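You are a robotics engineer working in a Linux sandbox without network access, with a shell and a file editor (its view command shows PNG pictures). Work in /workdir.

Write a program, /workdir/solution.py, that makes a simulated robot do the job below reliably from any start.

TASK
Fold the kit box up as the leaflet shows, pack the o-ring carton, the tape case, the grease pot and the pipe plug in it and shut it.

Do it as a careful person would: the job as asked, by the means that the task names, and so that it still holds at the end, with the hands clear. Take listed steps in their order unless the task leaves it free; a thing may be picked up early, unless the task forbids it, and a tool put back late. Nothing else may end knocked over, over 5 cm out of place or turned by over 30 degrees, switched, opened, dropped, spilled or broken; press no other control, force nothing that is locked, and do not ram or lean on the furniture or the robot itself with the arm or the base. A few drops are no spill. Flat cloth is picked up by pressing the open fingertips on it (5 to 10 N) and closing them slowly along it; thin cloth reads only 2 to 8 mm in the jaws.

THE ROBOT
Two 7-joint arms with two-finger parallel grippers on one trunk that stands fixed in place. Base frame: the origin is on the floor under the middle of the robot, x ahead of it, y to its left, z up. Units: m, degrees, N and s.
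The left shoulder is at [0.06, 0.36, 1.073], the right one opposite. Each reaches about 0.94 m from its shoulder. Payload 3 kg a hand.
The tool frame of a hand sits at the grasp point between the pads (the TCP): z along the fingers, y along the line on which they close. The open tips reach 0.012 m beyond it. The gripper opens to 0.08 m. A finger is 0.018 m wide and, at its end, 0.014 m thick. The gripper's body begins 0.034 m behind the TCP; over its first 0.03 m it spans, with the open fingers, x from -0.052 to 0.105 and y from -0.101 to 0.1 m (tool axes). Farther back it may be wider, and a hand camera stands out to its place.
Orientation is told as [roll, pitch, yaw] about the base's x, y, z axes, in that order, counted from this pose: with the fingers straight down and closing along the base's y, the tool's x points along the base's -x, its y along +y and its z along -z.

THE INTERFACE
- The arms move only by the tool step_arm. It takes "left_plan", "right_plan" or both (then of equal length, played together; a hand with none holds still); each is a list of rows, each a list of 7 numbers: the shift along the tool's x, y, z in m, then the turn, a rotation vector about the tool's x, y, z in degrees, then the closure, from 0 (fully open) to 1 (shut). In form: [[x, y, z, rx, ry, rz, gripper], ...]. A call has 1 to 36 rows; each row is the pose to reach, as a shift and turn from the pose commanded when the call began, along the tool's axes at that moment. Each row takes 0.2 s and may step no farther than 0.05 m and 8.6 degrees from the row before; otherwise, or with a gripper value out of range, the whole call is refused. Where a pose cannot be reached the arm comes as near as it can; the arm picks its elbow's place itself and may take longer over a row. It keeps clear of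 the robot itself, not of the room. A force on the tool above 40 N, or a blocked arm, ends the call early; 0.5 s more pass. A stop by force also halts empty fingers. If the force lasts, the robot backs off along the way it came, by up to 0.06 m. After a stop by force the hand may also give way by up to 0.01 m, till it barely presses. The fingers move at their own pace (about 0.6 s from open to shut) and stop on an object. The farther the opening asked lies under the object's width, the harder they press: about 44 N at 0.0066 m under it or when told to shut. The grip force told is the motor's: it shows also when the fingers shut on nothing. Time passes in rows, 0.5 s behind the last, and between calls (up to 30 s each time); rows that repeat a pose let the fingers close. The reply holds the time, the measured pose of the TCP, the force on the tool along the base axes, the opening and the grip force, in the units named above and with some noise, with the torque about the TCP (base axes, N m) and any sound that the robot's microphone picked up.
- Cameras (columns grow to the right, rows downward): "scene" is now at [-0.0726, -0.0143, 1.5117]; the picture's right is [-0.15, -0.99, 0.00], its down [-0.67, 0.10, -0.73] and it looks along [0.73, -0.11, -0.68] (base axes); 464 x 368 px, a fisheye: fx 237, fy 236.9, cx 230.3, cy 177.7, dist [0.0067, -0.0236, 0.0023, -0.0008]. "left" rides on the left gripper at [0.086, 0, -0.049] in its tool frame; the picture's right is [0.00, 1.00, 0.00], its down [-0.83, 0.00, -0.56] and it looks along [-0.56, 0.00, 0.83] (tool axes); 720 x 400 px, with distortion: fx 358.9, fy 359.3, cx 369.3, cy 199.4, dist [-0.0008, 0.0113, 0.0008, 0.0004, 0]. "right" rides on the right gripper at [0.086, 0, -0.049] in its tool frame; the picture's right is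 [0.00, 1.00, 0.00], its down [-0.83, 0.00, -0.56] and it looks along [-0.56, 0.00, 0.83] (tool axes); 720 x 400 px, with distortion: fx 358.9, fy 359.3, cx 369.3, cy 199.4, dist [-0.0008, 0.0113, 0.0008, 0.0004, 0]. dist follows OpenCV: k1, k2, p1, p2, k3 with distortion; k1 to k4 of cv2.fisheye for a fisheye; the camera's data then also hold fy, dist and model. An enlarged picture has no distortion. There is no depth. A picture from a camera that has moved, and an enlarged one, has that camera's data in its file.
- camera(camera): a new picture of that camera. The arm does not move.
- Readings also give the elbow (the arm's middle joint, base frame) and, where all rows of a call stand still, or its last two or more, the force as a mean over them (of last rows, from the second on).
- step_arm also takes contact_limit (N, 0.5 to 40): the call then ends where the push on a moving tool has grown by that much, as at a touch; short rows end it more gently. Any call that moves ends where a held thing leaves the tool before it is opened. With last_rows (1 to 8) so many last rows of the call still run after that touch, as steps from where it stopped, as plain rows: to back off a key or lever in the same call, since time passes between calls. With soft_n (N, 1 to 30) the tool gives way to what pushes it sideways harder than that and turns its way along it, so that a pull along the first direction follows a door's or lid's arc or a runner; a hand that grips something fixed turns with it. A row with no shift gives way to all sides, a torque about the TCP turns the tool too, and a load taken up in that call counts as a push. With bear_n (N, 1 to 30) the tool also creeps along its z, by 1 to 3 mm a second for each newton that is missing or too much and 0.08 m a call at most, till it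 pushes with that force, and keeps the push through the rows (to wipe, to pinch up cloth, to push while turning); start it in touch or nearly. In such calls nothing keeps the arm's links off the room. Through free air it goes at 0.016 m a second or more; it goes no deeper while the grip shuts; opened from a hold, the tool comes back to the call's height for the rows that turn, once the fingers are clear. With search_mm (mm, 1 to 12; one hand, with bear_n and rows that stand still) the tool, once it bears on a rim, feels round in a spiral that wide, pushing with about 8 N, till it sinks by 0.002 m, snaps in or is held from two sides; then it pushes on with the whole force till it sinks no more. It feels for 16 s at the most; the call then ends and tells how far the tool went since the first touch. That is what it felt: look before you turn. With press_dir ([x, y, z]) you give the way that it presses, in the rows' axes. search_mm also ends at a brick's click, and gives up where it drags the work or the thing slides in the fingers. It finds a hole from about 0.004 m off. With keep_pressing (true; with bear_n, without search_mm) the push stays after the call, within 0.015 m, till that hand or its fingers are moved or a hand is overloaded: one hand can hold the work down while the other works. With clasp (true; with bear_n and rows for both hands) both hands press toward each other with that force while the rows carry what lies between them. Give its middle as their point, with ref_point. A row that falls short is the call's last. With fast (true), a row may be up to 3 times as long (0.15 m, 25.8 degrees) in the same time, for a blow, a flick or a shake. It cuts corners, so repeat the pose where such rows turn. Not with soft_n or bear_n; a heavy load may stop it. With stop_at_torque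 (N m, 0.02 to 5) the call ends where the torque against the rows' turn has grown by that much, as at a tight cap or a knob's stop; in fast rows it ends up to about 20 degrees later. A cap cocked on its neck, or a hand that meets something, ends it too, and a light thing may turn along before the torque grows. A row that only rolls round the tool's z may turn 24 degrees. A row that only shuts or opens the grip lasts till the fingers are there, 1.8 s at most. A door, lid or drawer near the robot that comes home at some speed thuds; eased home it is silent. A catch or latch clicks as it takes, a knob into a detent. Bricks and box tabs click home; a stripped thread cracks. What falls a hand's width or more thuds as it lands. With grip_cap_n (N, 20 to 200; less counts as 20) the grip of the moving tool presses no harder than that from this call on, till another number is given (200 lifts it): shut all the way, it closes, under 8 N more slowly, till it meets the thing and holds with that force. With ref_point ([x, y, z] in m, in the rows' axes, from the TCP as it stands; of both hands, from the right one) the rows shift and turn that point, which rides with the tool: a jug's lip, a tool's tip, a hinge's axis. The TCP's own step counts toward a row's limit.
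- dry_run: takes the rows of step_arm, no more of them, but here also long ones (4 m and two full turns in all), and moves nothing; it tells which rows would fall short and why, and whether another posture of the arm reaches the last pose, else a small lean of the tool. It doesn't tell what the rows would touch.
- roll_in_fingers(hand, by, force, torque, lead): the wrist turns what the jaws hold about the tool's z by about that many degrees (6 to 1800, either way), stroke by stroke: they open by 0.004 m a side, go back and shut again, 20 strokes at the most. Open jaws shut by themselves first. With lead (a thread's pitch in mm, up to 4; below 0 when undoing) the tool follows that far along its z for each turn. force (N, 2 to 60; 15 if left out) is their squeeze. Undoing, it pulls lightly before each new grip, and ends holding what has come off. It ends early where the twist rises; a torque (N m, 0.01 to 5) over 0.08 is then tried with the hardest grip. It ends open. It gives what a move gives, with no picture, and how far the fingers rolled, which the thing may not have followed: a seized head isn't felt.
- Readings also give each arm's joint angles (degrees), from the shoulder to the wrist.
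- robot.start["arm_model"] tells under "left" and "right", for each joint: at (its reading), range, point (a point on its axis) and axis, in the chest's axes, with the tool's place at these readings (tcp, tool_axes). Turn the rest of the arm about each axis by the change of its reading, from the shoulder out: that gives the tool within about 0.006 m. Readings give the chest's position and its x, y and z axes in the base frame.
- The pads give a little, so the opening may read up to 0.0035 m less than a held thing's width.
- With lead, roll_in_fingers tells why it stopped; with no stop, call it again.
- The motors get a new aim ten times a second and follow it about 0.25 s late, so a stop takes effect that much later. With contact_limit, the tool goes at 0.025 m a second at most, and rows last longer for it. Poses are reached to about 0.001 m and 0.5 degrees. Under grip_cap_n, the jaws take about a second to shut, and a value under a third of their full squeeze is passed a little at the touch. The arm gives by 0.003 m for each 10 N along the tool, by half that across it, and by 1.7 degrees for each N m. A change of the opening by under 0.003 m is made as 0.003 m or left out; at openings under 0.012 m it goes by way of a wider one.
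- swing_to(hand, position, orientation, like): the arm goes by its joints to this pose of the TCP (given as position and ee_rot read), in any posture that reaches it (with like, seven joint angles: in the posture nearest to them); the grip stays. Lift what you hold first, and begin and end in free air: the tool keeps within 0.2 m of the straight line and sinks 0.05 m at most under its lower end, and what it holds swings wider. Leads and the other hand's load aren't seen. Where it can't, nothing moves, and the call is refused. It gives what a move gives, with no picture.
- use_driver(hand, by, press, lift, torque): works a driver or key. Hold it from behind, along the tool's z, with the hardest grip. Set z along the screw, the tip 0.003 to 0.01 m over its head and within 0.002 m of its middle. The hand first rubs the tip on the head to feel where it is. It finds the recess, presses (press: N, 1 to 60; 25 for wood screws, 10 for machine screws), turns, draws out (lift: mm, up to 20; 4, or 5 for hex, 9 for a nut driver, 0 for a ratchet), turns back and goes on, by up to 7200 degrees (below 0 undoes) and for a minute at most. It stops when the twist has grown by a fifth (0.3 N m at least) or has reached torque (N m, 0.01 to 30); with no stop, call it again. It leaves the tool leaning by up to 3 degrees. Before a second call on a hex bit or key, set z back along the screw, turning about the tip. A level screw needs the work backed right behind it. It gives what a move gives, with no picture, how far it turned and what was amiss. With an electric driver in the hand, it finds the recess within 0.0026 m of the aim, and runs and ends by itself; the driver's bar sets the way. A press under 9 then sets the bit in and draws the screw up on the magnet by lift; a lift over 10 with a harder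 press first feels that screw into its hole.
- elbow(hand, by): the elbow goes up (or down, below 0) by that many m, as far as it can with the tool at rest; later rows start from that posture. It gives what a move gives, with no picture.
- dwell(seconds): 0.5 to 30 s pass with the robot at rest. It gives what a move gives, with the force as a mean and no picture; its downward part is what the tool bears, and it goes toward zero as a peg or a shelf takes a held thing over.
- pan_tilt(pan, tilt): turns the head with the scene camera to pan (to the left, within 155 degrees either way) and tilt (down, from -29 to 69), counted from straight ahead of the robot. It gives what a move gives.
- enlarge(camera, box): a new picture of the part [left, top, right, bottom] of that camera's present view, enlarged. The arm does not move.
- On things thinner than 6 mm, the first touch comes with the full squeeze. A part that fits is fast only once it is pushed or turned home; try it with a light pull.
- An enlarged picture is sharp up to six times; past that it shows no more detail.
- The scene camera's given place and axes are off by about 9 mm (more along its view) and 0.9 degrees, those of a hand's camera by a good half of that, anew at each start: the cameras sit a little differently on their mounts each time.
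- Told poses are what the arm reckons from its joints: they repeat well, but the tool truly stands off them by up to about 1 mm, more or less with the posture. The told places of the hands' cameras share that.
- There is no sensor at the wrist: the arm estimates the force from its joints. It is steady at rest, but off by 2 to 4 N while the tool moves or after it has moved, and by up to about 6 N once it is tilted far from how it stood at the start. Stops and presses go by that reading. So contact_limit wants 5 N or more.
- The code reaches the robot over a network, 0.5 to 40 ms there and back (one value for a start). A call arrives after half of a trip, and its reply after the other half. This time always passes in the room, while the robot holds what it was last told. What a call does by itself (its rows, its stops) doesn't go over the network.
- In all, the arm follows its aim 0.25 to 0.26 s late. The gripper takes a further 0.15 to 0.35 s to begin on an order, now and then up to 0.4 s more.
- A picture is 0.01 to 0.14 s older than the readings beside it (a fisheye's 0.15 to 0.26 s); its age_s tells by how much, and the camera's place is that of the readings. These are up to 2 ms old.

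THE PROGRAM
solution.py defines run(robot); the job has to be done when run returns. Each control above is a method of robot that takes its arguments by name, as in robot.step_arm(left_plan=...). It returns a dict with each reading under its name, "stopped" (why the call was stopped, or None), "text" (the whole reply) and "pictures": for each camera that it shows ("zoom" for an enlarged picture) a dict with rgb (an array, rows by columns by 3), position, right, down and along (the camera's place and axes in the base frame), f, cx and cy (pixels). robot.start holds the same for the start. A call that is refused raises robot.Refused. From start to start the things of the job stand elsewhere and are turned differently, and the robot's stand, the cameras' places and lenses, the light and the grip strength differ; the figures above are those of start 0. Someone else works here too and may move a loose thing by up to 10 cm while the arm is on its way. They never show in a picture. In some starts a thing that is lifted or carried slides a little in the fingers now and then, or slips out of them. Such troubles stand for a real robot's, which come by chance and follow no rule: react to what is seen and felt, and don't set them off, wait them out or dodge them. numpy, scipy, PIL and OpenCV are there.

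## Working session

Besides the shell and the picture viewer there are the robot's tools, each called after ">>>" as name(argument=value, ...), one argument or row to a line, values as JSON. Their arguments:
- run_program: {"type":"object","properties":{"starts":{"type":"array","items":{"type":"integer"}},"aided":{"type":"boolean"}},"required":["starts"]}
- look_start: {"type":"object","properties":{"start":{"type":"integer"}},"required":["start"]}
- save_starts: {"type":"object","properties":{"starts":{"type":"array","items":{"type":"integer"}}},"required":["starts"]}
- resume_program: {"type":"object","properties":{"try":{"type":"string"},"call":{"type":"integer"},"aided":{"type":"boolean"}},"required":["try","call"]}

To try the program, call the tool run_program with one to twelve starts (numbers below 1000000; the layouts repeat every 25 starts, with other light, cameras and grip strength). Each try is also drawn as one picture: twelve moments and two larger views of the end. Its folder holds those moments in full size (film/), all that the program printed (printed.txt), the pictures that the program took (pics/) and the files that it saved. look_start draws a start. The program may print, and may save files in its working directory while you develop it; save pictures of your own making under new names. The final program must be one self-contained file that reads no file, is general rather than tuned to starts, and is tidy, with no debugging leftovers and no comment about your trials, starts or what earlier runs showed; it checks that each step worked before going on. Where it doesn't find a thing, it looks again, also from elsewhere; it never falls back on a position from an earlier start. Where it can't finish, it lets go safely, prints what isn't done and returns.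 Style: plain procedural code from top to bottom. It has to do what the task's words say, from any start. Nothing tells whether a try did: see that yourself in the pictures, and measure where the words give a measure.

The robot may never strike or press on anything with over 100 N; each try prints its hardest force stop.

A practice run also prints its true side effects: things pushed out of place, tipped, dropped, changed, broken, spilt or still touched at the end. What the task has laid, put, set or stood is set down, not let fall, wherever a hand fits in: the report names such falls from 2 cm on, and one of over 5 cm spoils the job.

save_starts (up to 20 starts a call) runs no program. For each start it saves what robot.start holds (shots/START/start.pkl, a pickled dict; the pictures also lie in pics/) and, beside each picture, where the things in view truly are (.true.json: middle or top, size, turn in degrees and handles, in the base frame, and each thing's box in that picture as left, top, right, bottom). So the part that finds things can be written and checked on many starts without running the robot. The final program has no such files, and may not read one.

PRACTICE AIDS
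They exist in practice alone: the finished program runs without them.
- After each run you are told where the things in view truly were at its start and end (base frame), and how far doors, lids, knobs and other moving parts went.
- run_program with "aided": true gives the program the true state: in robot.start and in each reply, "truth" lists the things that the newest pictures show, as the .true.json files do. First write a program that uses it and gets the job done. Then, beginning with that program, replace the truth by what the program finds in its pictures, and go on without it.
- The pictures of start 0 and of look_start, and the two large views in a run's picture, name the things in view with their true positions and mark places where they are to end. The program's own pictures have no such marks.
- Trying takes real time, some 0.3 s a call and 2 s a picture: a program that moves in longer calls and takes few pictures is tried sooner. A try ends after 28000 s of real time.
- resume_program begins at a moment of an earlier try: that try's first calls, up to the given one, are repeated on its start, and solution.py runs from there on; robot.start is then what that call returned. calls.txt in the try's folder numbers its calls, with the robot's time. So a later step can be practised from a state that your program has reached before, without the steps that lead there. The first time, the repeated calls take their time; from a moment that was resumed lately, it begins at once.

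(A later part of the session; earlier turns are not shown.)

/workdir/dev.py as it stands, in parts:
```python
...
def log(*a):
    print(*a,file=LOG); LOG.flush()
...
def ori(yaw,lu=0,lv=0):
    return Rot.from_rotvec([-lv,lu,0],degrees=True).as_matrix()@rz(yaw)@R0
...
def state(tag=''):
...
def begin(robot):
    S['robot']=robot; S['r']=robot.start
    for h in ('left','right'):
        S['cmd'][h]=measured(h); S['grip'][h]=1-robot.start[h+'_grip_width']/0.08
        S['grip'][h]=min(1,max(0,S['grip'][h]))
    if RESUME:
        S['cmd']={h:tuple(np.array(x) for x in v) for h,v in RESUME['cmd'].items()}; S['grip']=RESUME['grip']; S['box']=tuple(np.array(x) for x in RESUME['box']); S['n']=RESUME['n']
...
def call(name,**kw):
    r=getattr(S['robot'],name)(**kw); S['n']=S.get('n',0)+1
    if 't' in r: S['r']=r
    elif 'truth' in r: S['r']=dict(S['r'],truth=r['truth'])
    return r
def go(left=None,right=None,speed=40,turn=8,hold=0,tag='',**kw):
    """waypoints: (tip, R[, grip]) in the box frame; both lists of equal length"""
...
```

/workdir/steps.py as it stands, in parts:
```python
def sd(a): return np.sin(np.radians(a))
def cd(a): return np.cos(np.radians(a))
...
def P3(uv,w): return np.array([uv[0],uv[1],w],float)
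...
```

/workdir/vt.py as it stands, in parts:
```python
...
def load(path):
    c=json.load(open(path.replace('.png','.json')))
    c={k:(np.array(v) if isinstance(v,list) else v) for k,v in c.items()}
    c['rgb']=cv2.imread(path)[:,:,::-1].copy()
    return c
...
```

```bash
cd /workdir && ls && cat dev.py && cat steps.py && cat mk.sh last.sh && cat e1.py
```

```text
__pycache__
dev.py
e1.py
geo.py
last.sh
lib0.py
maps.py
mk.sh
pics
runs
shots
solution.py
start0
steps.py
v
vt.py
import numpy as np, cv2, json, pickle
from scipy.spatial.transform import Rotation as Rot
R0=np.diag([-1.,1,-1])
S={'cmd':{}, 'grip':{'left':0.,'right':0.}}
LOG=open('log.txt','w')
np.set_printoptions(precision=1,suppress=True,linewidth=200)
def log(*a):
    print(*a,file=LOG); LOG.flush()
def rot_of(e): return Rot.from_euler('xyz',e,degrees=True).as_matrix()@R0
def eul_of(R): return Rot.from_matrix(R@R0).as_euler('xyz',degrees=True)
def rz(a): return Rot.from_euler('z',a,degrees=True).as_matrix()
def ori(yaw,lu=0,lv=0):
    return Rot.from_rotvec([-lv,lu,0],degrees=True).as_matrix()@rz(yaw)@R0
def measured(h):
    r=S['r']; return np.array(r[h+'_position'])*1000, rot_of(r[h+'_ee_rot'])
def to_base(p,R):
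    o,B=S['box']; Rb=B@R
    return o+B@np.array(p,float)-12*Rb[:,2],Rb
def to_box(p,R):
    o,B=S['box']
    return B.T@(p+12*R[:,2]-o),B.T@R
def tip(h): return to_box(*measured(h))[0]
def cmd(h): return to_box(*S['cmd'][h])
def force(h): return S['box'][1].T@np.array(S['r'][h+'_contact_force'])
def truth():
    return {t['name'].replace('kit box ',''):t for t in S['r'].get('truth',[])}
def short(n): return ''.join(w[0] for w in n.split()).upper() if ' ' in n else n
def state(tag=''):
    r=S['r']; T=truth(); s=f"#{S.get('n',0)} {tag} t={r['t']:.0f}"
    for h in S.get('last',('left','right')):
        s+=f" {h[0].upper()}{tip(h)} F{force(h)} g{r[h+'_grip_width']*1000:.0f}"
    s+=' | '+' '.join(f"{short(n)}={t['now']:.0f}" for n,t in sorted(T.items()) if 'now' in t and abs(t['now'])>0.6)
    if 'kit box' in T:
        o,B=S['box'];k=T['kit box']
        s+=f" box{B.T@(np.array(k['centre'])*1000-o)} y{k['yaw']:.0f} t{k['tilt']}"
    if r['stopped']: s+=' STOP '+str(r['stopped'])[:150].replace('(the readings are from after the stop)','').replace('the commanded pose is now the measured one','')
    for l in r['text'].split('\n'):
        if not l.startswith(('t:','left_','right_','chest','head','left joints allow','right joints allow','stop')): s+=' !'+l
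    log(s); keep()
def begin(robot):
    S['robot']=robot; S['r']=robot.start
    for h in ('left','right'):
        S['cmd'][h]=measured(h); S['grip'][h]=1-robot.start[h+'_grip_width']/0.08
        S['grip'][h]=min(1,max(0,S['grip'][h]))
    if RESUME:
        S['cmd']={h:tuple(np.array(x) for x in v) for h,v in RESUME['cmd'].items()}; S['grip']=RESUME['grip']; S['box']=tuple(np.array(x) for x in RESUME['box']); S['n']=RESUME['n']
def box_from_truth():
    T=truth(); k=T['kit box']
    a=k['yaw']-90
    if 'lid flap' in T and abs(T['back wall']['now'])<1:
        d=np.array(k['centre'])-np.array(T['lid flap']['pivot']); a=np.degrees(np.arctan2(d[1],d[0]))
    S['box']=(np.array([k['centre'][0]*1000,k['centre'][1]*1000,760.]),rz(a))
    log('box',S['box'][0],a)
def call(name,**kw):
    r=getattr(S['robot'],name)(**kw); S['n']=S.get('n',0)+1
    if 't' in r: S['r']=r
    elif 'truth' in r: S['r']=dict(S['r'],truth=r['truth'])
    return r
def go(left=None,right=None,speed=40,turn=8,hold=0,tag='',**kw):
    """waypoints: (tip, R[, grip]) in the box frame; both lists of equal length"""
    plans={h:(w if isinstance(w,list) else [w]) for h,w in (('left',left),('right',right)) if w is not None}
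    S['last']=tuple(plans)
    cur={h:(*S['cmd'][h],S['grip'][h]) for h in plans}; rows={h:[] for h in plans}
    for i in range(len(next(iter(plans.values())))):
        nxt={};n=1
        for h in plans:
            w=plans[h][i]; p,R=to_base(w[0],w[1] if len(w)>1 and w[1] is not None else S['box'][1].T@cur[h][1]); g=w[2] if len(w)>2 else cur[h][2]
            nxt[h]=(p,R,g)
            n=max(n,np.linalg.norm(p-cur[h][0])/speed,np.degrees(Rot.from_matrix(cur[h][1].T@R).magnitude())/turn)
        n=int(np.ceil(n-1e-6))
        for h in plans:
            p0,Ra,_=cur[h];p,R,g=nxt[h]; rv=Rot.from_matrix(Ra.T@R).as_rotvec()
            t0=p0+12*Ra[:,2];t1=p+12*R[:,2]
            for k in range(1,n+1):
                Rk=Ra@Rot.from_rotvec(rv*k/n).as_matrix()
                rows[h].append((t0+(t1-t0)*k/n-12*Rk[:,2],Rk,g))
        cur=nxt
    for h in plans: rows[h]+=[rows[h][-1]]*hold
    N=len(next(iter(rows.values())))
    i=0
    while i<N:
        args={}; m=min(36,N-i)
        for h in plans:
            p0,Ra=S['cmd'][h]
            for j in range(m):
                if np.degrees(Rot.from_matrix(Ra.T@rows[h][i+j][1]).magnitude())>150: m=j;break
        for h in plans:
            p0,Ra=S['cmd'][h]
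            args[h+'_plan']=[[*map(float,Ra.T@(p-p0)/1000),*map(float,Rot.from_matrix(Ra.T@R).as_rotvec(degrees=True)),float(g)] for p,R,g in rows[h][i:i+m]]
        r=call('step_arm',**args,**kw)
        bad=r['stopped'] or 'out of reach' in r['text'] or 'bear_n' in kw or 'soft_n' in kw
        for h in plans:
            if r['stopped']: S['cmd']={k:measured(k) for k in S['cmd']}
            S['cmd'][h]=measured(h) if bad else rows[h][i+m-1][:2]
            S['grip'][h]=rows[h][i+m-1][2]
        i+=m
        if r['stopped']: break
    state(tag)
    return r
def keep():
    d={'cmd':{h:[x.tolist() for x in S['cmd'][h]] for h in S['cmd']},'grip':S['grip'],'box':[x.tolist() for x in S['box']],'n':S.get('n',0)}
    with open('states.txt','a') as f: f.write(json.dumps(d)+'\n')
def project(c,P):
    P=np.asarray(P,float); d=P-c['position']
    x=d@c['right'];y=d@c['down'];z=d@c['along']
    fy=c.get('fy',c['f']); k=c.get('dist')
    if c.get('model')=='fisheye':
        r=np.hypot(x,y); th=np.arctan2(r,z); t2=th*th
        td=th*(1+k[0]*t2+k[1]*t2**2+k[2]*t2**3+k[3]*t2**4)
        u=td*x/np.maximum(r,1e-9); v=td*y/np.maximum(r,1e-9)
    else:
        z=np.where(z>1e-3,z,1e-3); u=x/z; v=y/z
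    return np.stack([c['f']*u+c['cx'],fy*v+c['cy']],-1)
SNAPS=[]
def snap(cam='scene',at=(0,0,20),half=45,tag=''):
    if cam=='scene':
        c=S.get('scene') or S['robot'].start.get('pictures',{}).get('scene') or call('camera',camera='scene')['pictures']['scene']
        S['scene']=c
        o,B=S['box']; x,y=project(c,(o+B@np.array(at,float))/1000)
        im=call('enlarge',camera='scene',box=[int(x-half),int(y-half*.8),int(x+half),int(y+half*.8)])['pictures']['zoom']['rgb']
    else: im=call('camera',camera=cam)['pictures'][cam]['rgb'][::-1,::-1]
    im=np.ascontiguousarray(im[:,:,::-1]); s=min(500/im.shape[1],380/im.shape[0]); im=cv2.resize(im,None,fx=s,fy=s,interpolation=cv2.INTER_AREA)
    t=np.zeros((380,500,3),np.uint8); t[:im.shape[0],:im.shape[1]]=im
    cv2.putText(t,f"{S['n']} {tag}",(4,18),0,.6,(0,0,255),2); SNAPS.append(t)
    L=SNAPS+[t*0]*(-len(SNAPS)%3)
    cv2.imwrite('snaps.png',np.vstack([np.hstack(L[i:i+3]) for i in range(0,len(L),3)]))
def sd(a): return np.sin(np.radians(a))
def cd(a): return np.cos(np.radians(a))
def locate():
    T=truth()
    if 'kit box' not in T: call('camera',camera='scene'); T=truth()
    k=T['kit box']; M=[(0,0)]; P=[k['centre'][:2]]
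    ref={'back wall':(-76.5,0),'front wall':(76.5,0),'left side':(0,-86.5),'right side':(0,86.5)}
    if abs(T.get('back wall',{'now':9})['now'])<2: ref['lid']=(-124.5,0)
    if 'lid' in ref and abs(T.get('lid',{'now':9})['now'])<2: ref.update({'lid flap':(-267.4,0),'left lid wing':(-196.1,-82),'right lid wing':(-196.1,82)})
    for n,m in ref.items():
        if n in T: M.append(m); P.append(T[n]['pivot'][:2])
    M=np.array(M)@[1,1j]; P=np.array(P)@[1000,1000j]
    q=np.sum((P-P.mean())*np.conj(M-M.mean())); q/=abs(q); o=P.mean()-q*M.mean()
    S['box']=(np.array([o.real,o.imag,760.]),rz(np.degrees(np.angle(q))))
    log('box',S['box'][0],round(np.degrees(np.angle(q)),1)); keep()
def P3(uv,w): return np.array([uv[0],uv[1],w],float)
def rise(h,w):
    p,R=cmd(h); return (P3(p,w),R)
def travel(w=110,**goal):
    """up, across, and stay at height w over the goal (uv,R,grip)"""
    W={}
    for h,(uv,R,g) in goal.items():
        p,Rc=cmd(h); W[h]=[(P3(p,max(w,p[2])),Rc),(P3(uv,w),R,g)]
    go(**W,tag='travel')
def press(h,uv,R,newton=20):
    w=3+9*abs(R[2,0])+54*abs(R[2,1])
    go(**{h:(P3(uv,w+12),R)},speed=30)
    go(**{h:(P3(uv,w-newton/2.4),R)},speed=5,hold=1,tag='press')
def drag(goal,yaw):
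    for i in range(3):
        locate(); o,B=S['box']
        d=B.T@(P3(goal,760)-o); Q=B.T@rz(yaw); a=np.degrees(np.arctan2(Q[1,0],Q[0,0]))
        log('off',d,a)
        if np.hypot(*d[:2])<6 and abs(a)<2: return
        A={'left':np.array([-200.,0,0]),'right':np.array([20.,0,0])}; R={'left':ori(0),'right':ori(180)}
        if i==0: travel(left=(A['left'],R['left'],.5),right=(A['right'],R['right'],.5))
        go(**{h:(P3(A[h],14),R[h]) for h in A})
        go(**{h:(P3(A[h],-0.5),R[h]) for h in A},speed=5,hold=1)
        W={h:[(P3(rz(a*k)@A[h]+d*k,-.5),rz(a*k)@R[h]) for k in (.25,.5,.75,1)] for h in A}
        go(**W,speed=6,hold=1,tag='drag')
        go(**{h:rise(h,20) for h in A},speed=8)
def pad_lift(h,c,n,L,yaw,top,lean_end=3,I=4.5):
    c=np.array(c,float); n=np.array(n,float)
    def at(r,a,lean,dw=0):
        R=ori(yaw,*(lean*n))
        return (P3(c+n*(r*cd(a)-40*cd(lean)),.7+r*sd(a)+40*sd(lean)+dw),R,0)
    go(**{h:at(L+7,0,3,12)},speed=30)
    go(**{h:[at(L+7,0,3,-1.5),at(L-I,0,3,-1.2)]},speed=3,hold=2,tag='pad')
    A=np.linspace(0,top,int(top/7)+1)[1:]
    go(**{h:[at(L-I,a,3+(lean_end-3)*a/top) for a in A]},speed=5,hold=1,tag='lifted')
    go(**{h:at(L+15,top-8,lean_end)},speed=8,hold=1,tag='off')
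def push_over(h,c,n,L,yaw,start,end,lean_end=8,r=33,g=0):
    c=np.array(c,float); n=np.array(n,float)
    def at(a,lean,out=0):
        R=ori(yaw,*(lean*n))
        if a<90: x,w=L*cd(a)+1.5*sd(a),1.5+(r+(L-r)*(90-a)/90*.3)*sd(a)-6*cd(a)
        else: x,w=r*cd(a)+1.5*sd(a),1.5+r*sd(a)-1.5*cd(a)
        return (P3(c+n*(x+9*cd(lean)+out),w-9*sd(lean)),R,g)
    go(**{h:at(start,0,10)},speed=30)
    A=np.linspace(start,end,9)
    go(**{h:[at(a,lean_end*min(1,(a-start)/(90-start))) for a in A]},speed=5,hold=2,tag='pushed')
    go(**{h:at(end,lean_end,30)},speed=6,hold=1,tag='off')
def sides():
    Ry=ori(90,0,-20); Ly=ori(-90,0,20)
    travel(left=((0,100),ori(0,0,3),0),right=((0,-55),Ry,0))
    press('right',(0,-55),Ry)
    pad_lift('left',(0,86.5),(0,1),47.8,0,60,12)
    snap()
    travel(left=((0,90),Ly,0),right=((0,-110),ori(180,0,-3),0))
    locate()
    press('left',(0,55),Ly)
    pad_lift('right',(0,-86.5),(0,-1),47.8,180,60,12)
    snap()
    travel(right=((0,-145),ori(90),0))
    push_over('right',(0,-86.5),(0,-1),47.8,90,40,108)
    snap()
    Ry=ori(90,0,-10)
    travel(left=((0,145),ori(-90),0),right=((0,-40),Ry,0))
    locate()
    press('right',(0,-40),Ry,15)
    push_over('left',(0,86.5),(0,1),47.8,-90,40,108)
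    snap()
def ear(h,su,sv,yaw,end):
    R=ori(yaw); H=np.array([73.2*su,86.5*sv])
    def at(a,out=0):
        d=np.array([su*cd(a),-sv*sd(a)]); m=np.array([su*sd(a),sv*cd(a)])
        return (P3(H+d*38+m*(1.5+9*abs(m[0])+14*abs(m[1])+out),22),R,1)
    travel(**{h:(at(0,12)[0],R,1)},w=75)
    go(**{h:at(0,12)},speed=20)
    go(**{h:[at(a) for a in np.linspace(0,end,9)]},speed=6,hold=2,tag='ear')
    go(**{h:at(end,25)},speed=8,hold=1,tag='off')
def ears():
    travel(left=((-175,0),ori(0),0),right=((110,-110),ori(180),1))
    locate()
    press('left',(-175,0),ori(0),12)
    ear('right',1,-1,180,106); ear('right',1,1,180,106)
    snap()
    travel(left=((-120,110),ori(0),1),right=((112,0),ori(180),0))
    locate()
    press('right',(112,0),ori(180),12)
    ear('left',-1,1,0,110); ear('left',-1,-1,0,110)
    snap()
#!/bin/bash
# mk.sh file [run call]
python3 - "$@" <<'PY'
import sys,json,glob
res=None
if len(sys.argv)>2:
    f=glob.glob(f'runs/{sys.argv[2]}*/**/states.txt',recursive=True)[0]; n=int(sys.argv[3])
    res=[d for d in map(json.loads,open(f)) if d['n']<=n][-1]; res['n']=n
open('solution.py','w').write(f'RESUME={res!r}\n'+open('dev.py').read()+open('steps.py').read()+open(sys.argv[1]).read())
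PY
python3 -m py_compile solution.py
#!/bin/bash
d=$(ls -d runs/* | sort | tail -1); echo $d; f=$(find $d -name log.txt); cat $f; s=$(find $d -name snaps.png); [ -n "$s" ] && cp $s v/snaps.png; tail -5 $d/printed.txt
def run(robot):
    begin(robot); locate()
    travel(right=((0,-145),ori(90),0))
    c=np.array([0,-86.5]); n=np.array([0,-1.])
    def at(a,lean,out=0,r=36):
        R=ori(90,*(lean*n))
        x,w=r*cd(a)+1.5*sd(a),1.5+r*sd(a)-1.5*cd(a)
        return (P3(c+n*(x+9*cd(lean)+out),w-9*sd(lean)),R,0)
    go(right=(P3((0,-150),3),ori(90,0,-35),0),speed=30)
    go(right=[at(15,35,4)],speed=5,hold=1)
    last=15
    for a,wait in ((55,0),(55,10),(75,0),(90,0),(90,20),(110,0),(130,0),(130,10),(150,0)):
        lean=lambda a:max(35-max(0,a-55)*.5,0)
        A=np.linspace(last,a,8)
        go(right=[at(x,lean(x)) for x in A],speed=6,hold=2,tag=f'to {a}')
        if wait: call('dwell',seconds=wait); state('dwell')
        if a>=130: snap()
        last=max(15,a*.55-25)
        go(right=[at(x,lean(x)) for x in np.linspace(a,last,8)],speed=8,hold=2,tag='back')
    call('dwell',seconds=20); state('dwell')
    snap()
```

```bash
cd /workdir && ls v pics runs runs/013* | head -120; cat vt.py; ./last.sh | tail -40
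```

```text
pics:

runs:
003_start0
004_start0
005_start15
006_start15
007_start15
008_start15
009_start15
010_start15
011_start15
012_start15
013_start15

runs/013_start15:
calls.txt
film
film.png
log.txt
pics
printed.txt
snaps.png
solution.py
states.txt

v:
a.png
all_left.png
all_right.png
all_scene.png
blank.png
leaf.png
snaps.png
import numpy as np, cv2, json
def load(path):
    c=json.load(open(path.replace('.png','.json')))
    c={k:(np.array(v) if isinstance(v,list) else v) for k,v in c.items()}
    c['rgb']=cv2.imread(path)[:,:,::-1].copy()
    return c
def project(c,P):
    P=np.asarray(P,float); d=P-c['position']
    x=d@c['right'];y=d@c['down'];z=d@c['along']
    fy=c.get('fy',c['f']); k=c.get('dist')
    if c.get('model')=='fisheye':
        r=np.hypot(x,y); th=np.arctan2(r,z); t2=th*th
        td=th*(1+k[0]*t2+k[1]*t2**2+k[2]*t2**3+k[3]*t2**4)
        u=td*x/np.maximum(r,1e-9); v=td*y/np.maximum(r,1e-9)
    else:
        z=np.where(z>1e-3,z,1e-3)
        u=x/z; v=y/z
        if k is not None:
            r2=np.minimum(u*u+v*v,4); g=1+k[0]*r2+k[1]*r2**2+k[4]*r2**3
            u,v=u*g+2*k[2]*u*v+k[3]*(r2+2*u*u), v*g+k[2]*(r2+2*v*v)+2*k[3]*u*v
    return np.stack([c['f']*u+c['cx'],fy*v+c['cy']],-1)
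def rect(c,org,yaw,w,h,res,z):
    # image up = direction yaw; org = centre
    a=np.radians(yaw); up=np.array([np.cos(a),np.sin(a),0]); rt=np.array([np.sin(a),-np.cos(a),0])
    W,H=int(w/res),int(h/res)
    U,V=np.meshgrid((np.arange(W)-W/2)*res,(H/2-np.arange(H))*res)
    P=np.array([org[0],org[1],z])+U[...,None]*rt+V[...,None]*up
    uv=project(c,P).astype(np.float32)
    im=cv2.remap(c['rgb'],uv[...,0],uv[...,1],cv2.INTER_CUBIC)
    ok=(uv[...,0]>1)&(uv[...,1]>1)&(uv[...,0]<c['rgb'].shape[1]-2)&(uv[...,1]<c['rgb'].shape[0]-2)
    return im,ok
def save(n,im): cv2.imwrite(n,np.ascontiguousarray(im[:,:,::-1]))
runs/013_start15
box [577. -89. 760.] -44.0
#27 travel t=52 R[  -0.1 -144.7  110.5] F[-2.5  1.1 -0.3] g80 | FW=1 LS=23 RS=6 box[0. 0. 1.] y46 t0
#28  t=56 R[  -0.6 -150.3    2.8] F[-1.6  0.5 -2.5] g80 | FW=1 LS=23 RS=6 box[ 0.7 -0.7  1. ] y46 t0
#29  t=58 R[   0.3 -133.1    4.2] F[-0.2  0.8 -2.5] g80 | FW=1 LS=23 RS=6 box[ 0.7 -0.7  1. ] y46 t0
#30 to 55 t=60 R[  -0.1 -116.8   24.9] F[-0.7 -3.  -3.3] g80 | FW=1 LS=52 RS=6 box[ 0.7 -0.7  3. ] y46 t1
#31 back t=63 R[  -0.1 -129.2    4.6] F[-1.4 -1.  -1.9] g80 | FW=1 LS=27 RS=6 box[ 0.7 -0.7  1. ] y46 t0
#32 to 55 t=65 R[  -0.1 -116.8   25. ] F[-3.  -2.5 -3.3] g80 | FW=1 LS=52 RS=6 box[ 0.7 -0.7  3. ] y46 t1
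#33 dwell t=76 R[   0.1 -116.9   25. ] F[-2.7 -2.4 -3.5] g80 | FW=1 LS=52 RS=6 box[ 0.7 -0.7  3. ] y46 t1
#34 back t=78 R[  -0.2 -129.1    4.6] F[-1.7  2.2 -0.5] g80 | FW=1 LS=28 RS=6 box[ 0.7 -0.7  1. ] y46 t0
#35 to 75 t=81 R[   0.2 -106.4   32. ] F[-1.6 -4.1 -2.6] g80 | BW=1 FW=1 LS=63 RS=6 box[ 0.7 -0.7  7. ] y46 t4
#36 back t=84 R[  -0.1 -129.3    4.7] F[-3.   2.2 -0.2] g80 | FW=1 LS=32 RS=6 box[ 0.7 -0.7  1. ] y46 t0
#37 to 90 t=88 R[  0.1 -98.7  34.3] F[-0.9 -8.5 -4.4] g80 | BW=2 FW=1 LS=68 RS=8 box[ 0.7 -0.7 13. ] y46 t8
#38 back t=90 R[  -0.  -127.1   10.2] F[-2.1  0.5 -2.2] g80 | FW=1 LS=35 RS=8 box[ 0.7 -0.7  1. ] y46 t0
#39 to 90 t=93 R[ -0.  -99.3  33.8] F[-0.9 -7.8 -5. ] g80 | BW=2 FW=1 LS=69 RS=8 box[ 0.7 -0.7 12. ] y46 t7
#40 dwell t=114 R[  0.1 -99.1  34.2] F[-0.7 -7.5 -5.2] g80 | BW=2 FW=1 LS=68 RS=8 box[ 1.4 -0.  12. ] y46 t7
#41 back t=116 R[  -0.2 -127.5   10. ] F[-0.3  0.4 -1.1] g80 | FW=1 LS=39 RS=8 box[ 0.7 -0.7  1. ] y46 t0
#42 to 110 t=120 R[  0.1 -84.3  35.5] F[-1.1 -2.5  0.7] g80 | FW=1 LS=111 RS=8 box[ 0.7 -0.7  1. ] y46 t0
#43 back t=123 R[  -0.  -123.8   16.4] F[-2.  0. -2.] g80 | FW=1 LS=56 RS=8 box[ 0.7 -0.7  1. ] y46 t0
#44 to 130 t=127 R[ -0.3 -74.2  30.5] F[ 0.8 -2.8  0.6] g80 | LS=130 RS=8 box[ 0.7 -0.7  1. ] y46 t0
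#47 back t=130 R[   0.1 -120.    21.7] F[-1.5  0.8 -4.2] g80 | LS=67 RS=8 box[ 0.7 -0.7  1. ] y46 t0
#48 to 130 t=134 R[  0.6 -74.3  31.4] F[-0.6 -2.1  0. ] g80 | LS=129 RS=8 box[ 0.7 -0.7  1. ] y46 t0
#49 dwell t=145 R[  0.4 -74.3  31.3] F[-0.7 -2.1 -0.1] g80 | LS=129 RS=8 box[ 0.7 -0.7  1. ] y46 t0
#51 back t=148 R[  -0.5 -119.9   21.9] F[-2.  -0.4 -2.7] g80 | LS=76 RS=8 box[ 0.7 -0.7  1. ] y46 t0
#52 to 150 t=152 R[ -0.5 -67.3  24. ] F[-1.5 -9.9  8.1] g80 | LBE=-21 LFE=-21 LS=144 RS=8 box[ 0.7 -0.7  1. ] y46 t0
#54 back t=156 R[   0.5 -114.5   26.5] F[-2.   0.6 -2. ] g80 | LBE=-8 LFE=-8 LS=81 RS=8 box[ 0.7 -0.7  1. ] y46 t0
#55 dwell t=177 R[   0.5 -114.5   26.4] F[-2.   0.6 -2. ] g80 | LBE=-8 LFE=-8 LS=81 RS=8 box[ 0.7 -2.1  1. ] y46 t0
```

View /workdir/v/snaps.png

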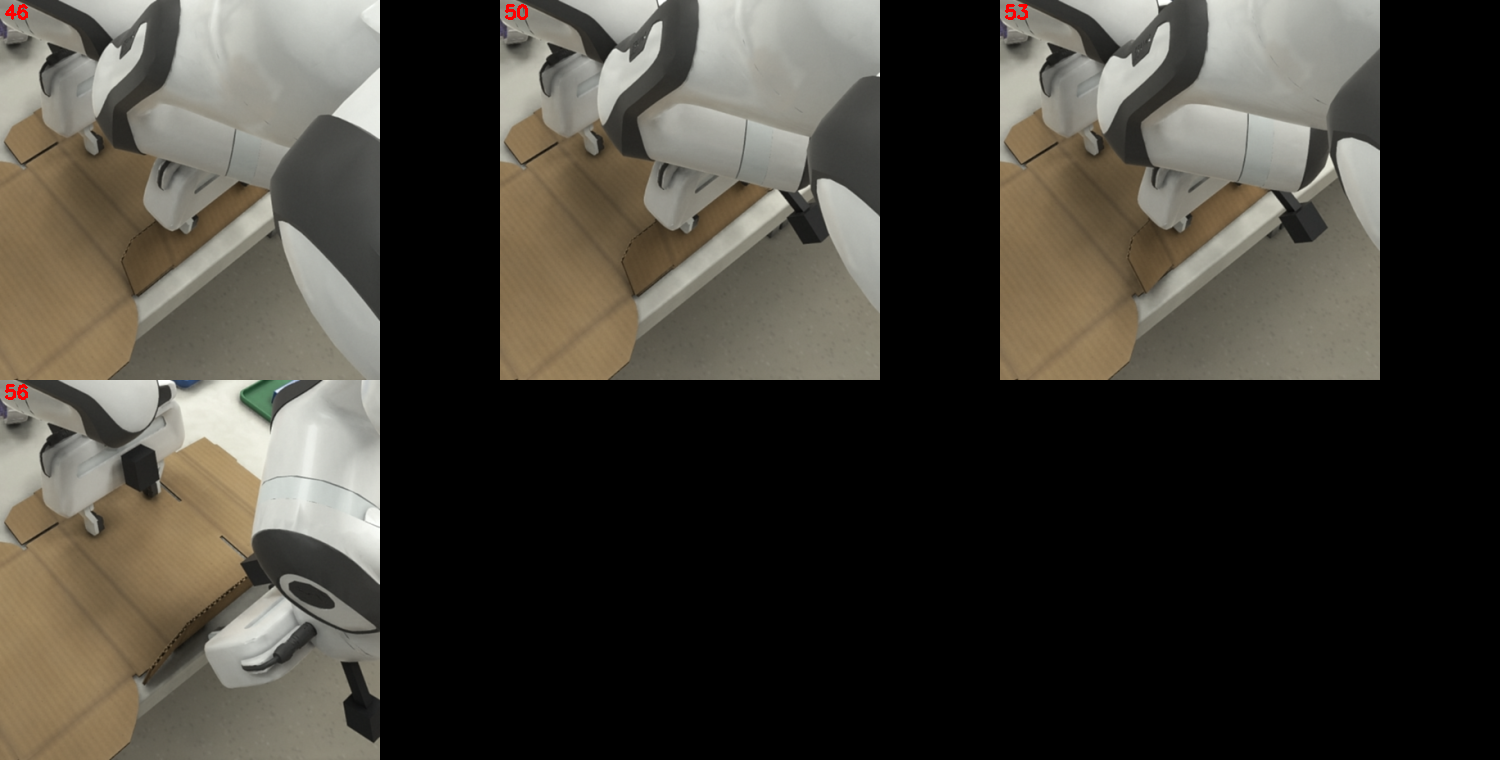

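View /workdir/v/leaf.png

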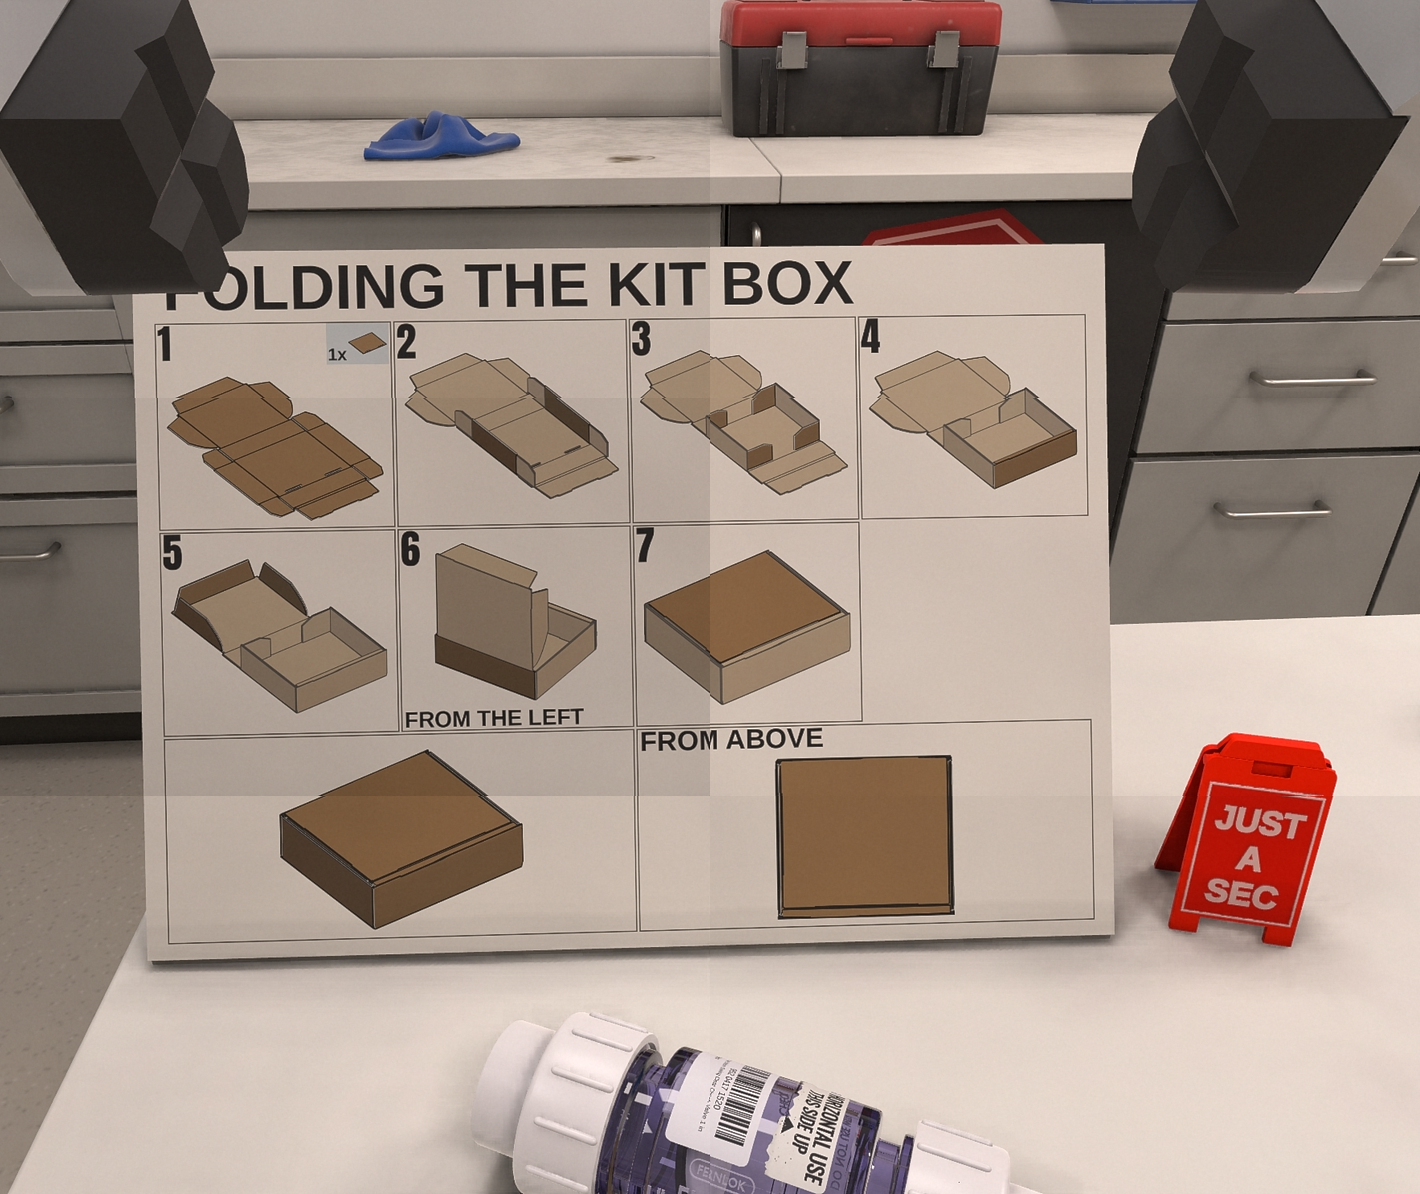

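View /workdir/start0/pics/000_scene.png

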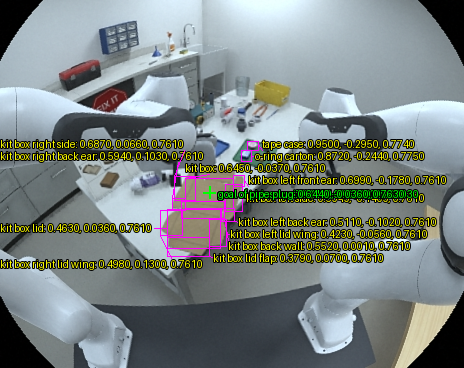

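```bash
cd /workdir && python3 -c "
import json
d=json.load(open('shots/15/pics/000_scene.true.json')) if __import__('os').path.exists('shots/15/pics/000_scene.true.json') else None
import glob
print(glob.glob('shots/15/**',recursive=True))
for t in (d if isinstance(d,list) else d.get('things',d)): print(t)
"
```

```text
['shots/15/', 'shots/15/start.pkl', 'shots/15/pics', 'shots/15/pics/000_scene.png', 'shots/15/pics/000_left.json', 'shots/15/pics/000_left.png', 'shots/15/pics/000_scene.json', 'shots/15/pics/000_scene.true.json', 'shots/15/pics/000_right.true.json', 'shots/15/pics/000_right.png', 'shots/15/pics/000_left.true.json', 'shots/15/pics/000_right.json']
{'name': 'kit box', 'centre': [0.621, -0.054, 0.761], 'size': [0.173, 0.153, 0.003], 'yaw': 53.0, 'tilt': 0, 'foot_top_z': [0.76, 0.763], 'box': [258, 257, 314, 302]}
{'name': 'o-ring carton', 'centre': [0.851, -0.284, 0.775], 'size': [0.056, 0.038, 0.022], 'yaw': -46.0, 'tilt': 0, 'foot_top_z': [0.764, 0.786], 'box': [327, 239, 340, 251]}
{'name': 'kit box inside', 'top': [0.62, -0.053, 0.763], 'size': [0.146, 0.116], 'yaw': 53.0}
{'name': 'tape case', 'centre': [0.915, -0.352, 0.774], 'size': [0.052, 0.052, 0.02], 'yaw': -46.0, 'tilt': 0, 'foot_top_z': [0.764, 0.784], 'box': [339, 232, 350, 243]}
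{'name': 'grease pot', 'centre': [0.791, -0.343, 0.775], 'size': [0.036, 0.036, 0.022], 'yaw': -46.0, 'tilt': 0, 'foot_top_z': [0.764, 0.786], 'box': [343, 249, 351, 258]}
{'name': 'pipe plug', 'centre': [0.856, -0.41, 0.775], 'size': [0.032, 0.032, 0.023], 'yaw': -31.0, 'tilt': 0, 'foot_top_z': [0.764, 0.787], 'box': [352, 241, 360, 250]}
{'name': 'kit box back wall', 'centre': [0.54, 0.006, 0.761], 'moves': 'turns', 'axis': [0.59, 0.8, 0.0], 'pivot': [0.56, -0.008, 0.761], 'now': 0.0, 'shut_open': [90.0, 0.0], 'box': [250, 275, 292, 309]}
{'name': 'kit box right side', 'centre': [0.687, 0.035, 0.761], 'moves': 'turns', 'axis': [0.8, -0.59, 0.0], 'pivot': [0.673, 0.016, 0.761], 'now': -0.0, 'shut_open': [90.0, 0.0], 'box': [251, 254, 282, 276]}
{'name': 'kit box right back ear', 'centre': [0.606, 0.095, 0.761], 'handles': [[0.587, 0.103, 0.761]], 'moves': 'turns', 'axis': [0.59, 0.8, 0.0], 'pivot': [0.629, 0.079, 0.761], 'now': -0.0, 'shut_open': [90.0, 0.0], 'box': [244, 270, 259, 283]}
{'name': 'outlet tailpiece', 'centre': [0.753, 0.084, 0.791], 'size': [0.049, 0.049, 0.032], 'yaw': -159.0, 'tilt': 90, 'foot_top_z': [0.766, 0.815]}
{'name': 'outlet union nut', 'centre': [0.746, 0.101, 0.791], 'size': [0.061, 0.061, 0.029], 'yaw': 21.0, 'tilt': 90, 'foot_top_z': [0.76, 0.821], 'box': [251, 242, 260, 256]}
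{'name': 'clear check valve', 'centre': [0.724, 0.158, 0.791], 'size': [0.061, 0.061, 0.192], 'yaw': 21.0, 'tilt': 90, 'foot_top_z': [0.76, 0.821], 'box': [232, 243, 253, 258]}
{'name': 'kit box front wall', 'centre': [0.702, -0.114, 0.761], 'moves': 'turns', 'axis': [-0.59, -0.8, 0.0], 'pivot': [0.683, -0.099, 0.761], 'now': 0.0, 'shut_open': [90.0, 0.0], 'box': [281, 252, 321, 281]}
{'name': 'kit box lid', 'centre': [0.463, 0.063, 0.761], 'moves': 'turns', 'axis': [0.59, 0.8, 0.0], 'pivot': [0.521, 0.02, 0.761], 'now': -0.0, 'shut_open': [90.0, 0.0], 'box': [224, 281, 284, 329]}
{'name': 'kit box right lid wing', 'centre': [0.521, 0.145, 0.761], 'handles': [[0.52, 0.163, 0.761]], 'moves': 'turns', 'axis': [0.8, -0.59, 0.0], 'pivot': [0.512, 0.129, 0.761], 'now': 0.0, 'shut_open': [90.0, 0.0], 'box': [223, 282, 250, 300]}
{'name': 'kit box right front ear', 'centre': [0.769, -0.026, 0.761], 'handles': [[0.785, -0.043, 0.761]], 'moves': 'turns', 'axis': [-0.59, -0.8, 0.0], 'pivot': [0.746, -0.008, 0.761], 'now': 0.0, 'shut_open': [90.0, 0.0], 'box': [274, 249, 289, 259]}
```

```bash
cd /workdir && cat > e1.py <<'EOF'
import time
def run(robot):
    begin(robot)
    c=np.array([0,-86.5]); n=np.array([0,-1.])
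    def at(a,lean=0,out=0,r=33):
        R=ori(90,*(lean*n))
        x,w=r*cd(a)+1.5*sd(a),1.5+r*sd(a)-1.5*cd(a)
        return (P3(c+n*(x+9*cd(lean)+out),w-9*sd(lean)),R,0)
    for wait in (0,5,10,30,60,120):
        go(right=[at(x) for x in np.linspace(90,125,4)],speed=6,hold=2,tag='to 125')
        t0=time.time()
        for k in range(0,wait,30): call('dwell',seconds=min(30,wait))
        log('waited',wait,'real',round(time.time()-t0,1))
        go(right=[at(x) for x in np.linspace(125,90,4)]+[at(90,0,40)],speed=8,hold=2,tag='back')
        call('dwell',seconds=10); state('after 10')
    call('dwell',seconds=30); state('after 40')
    call('dwell',seconds=30); state('after 70')
EOF
./mk.sh e1.py 013 42
```

```text
(no output)
```

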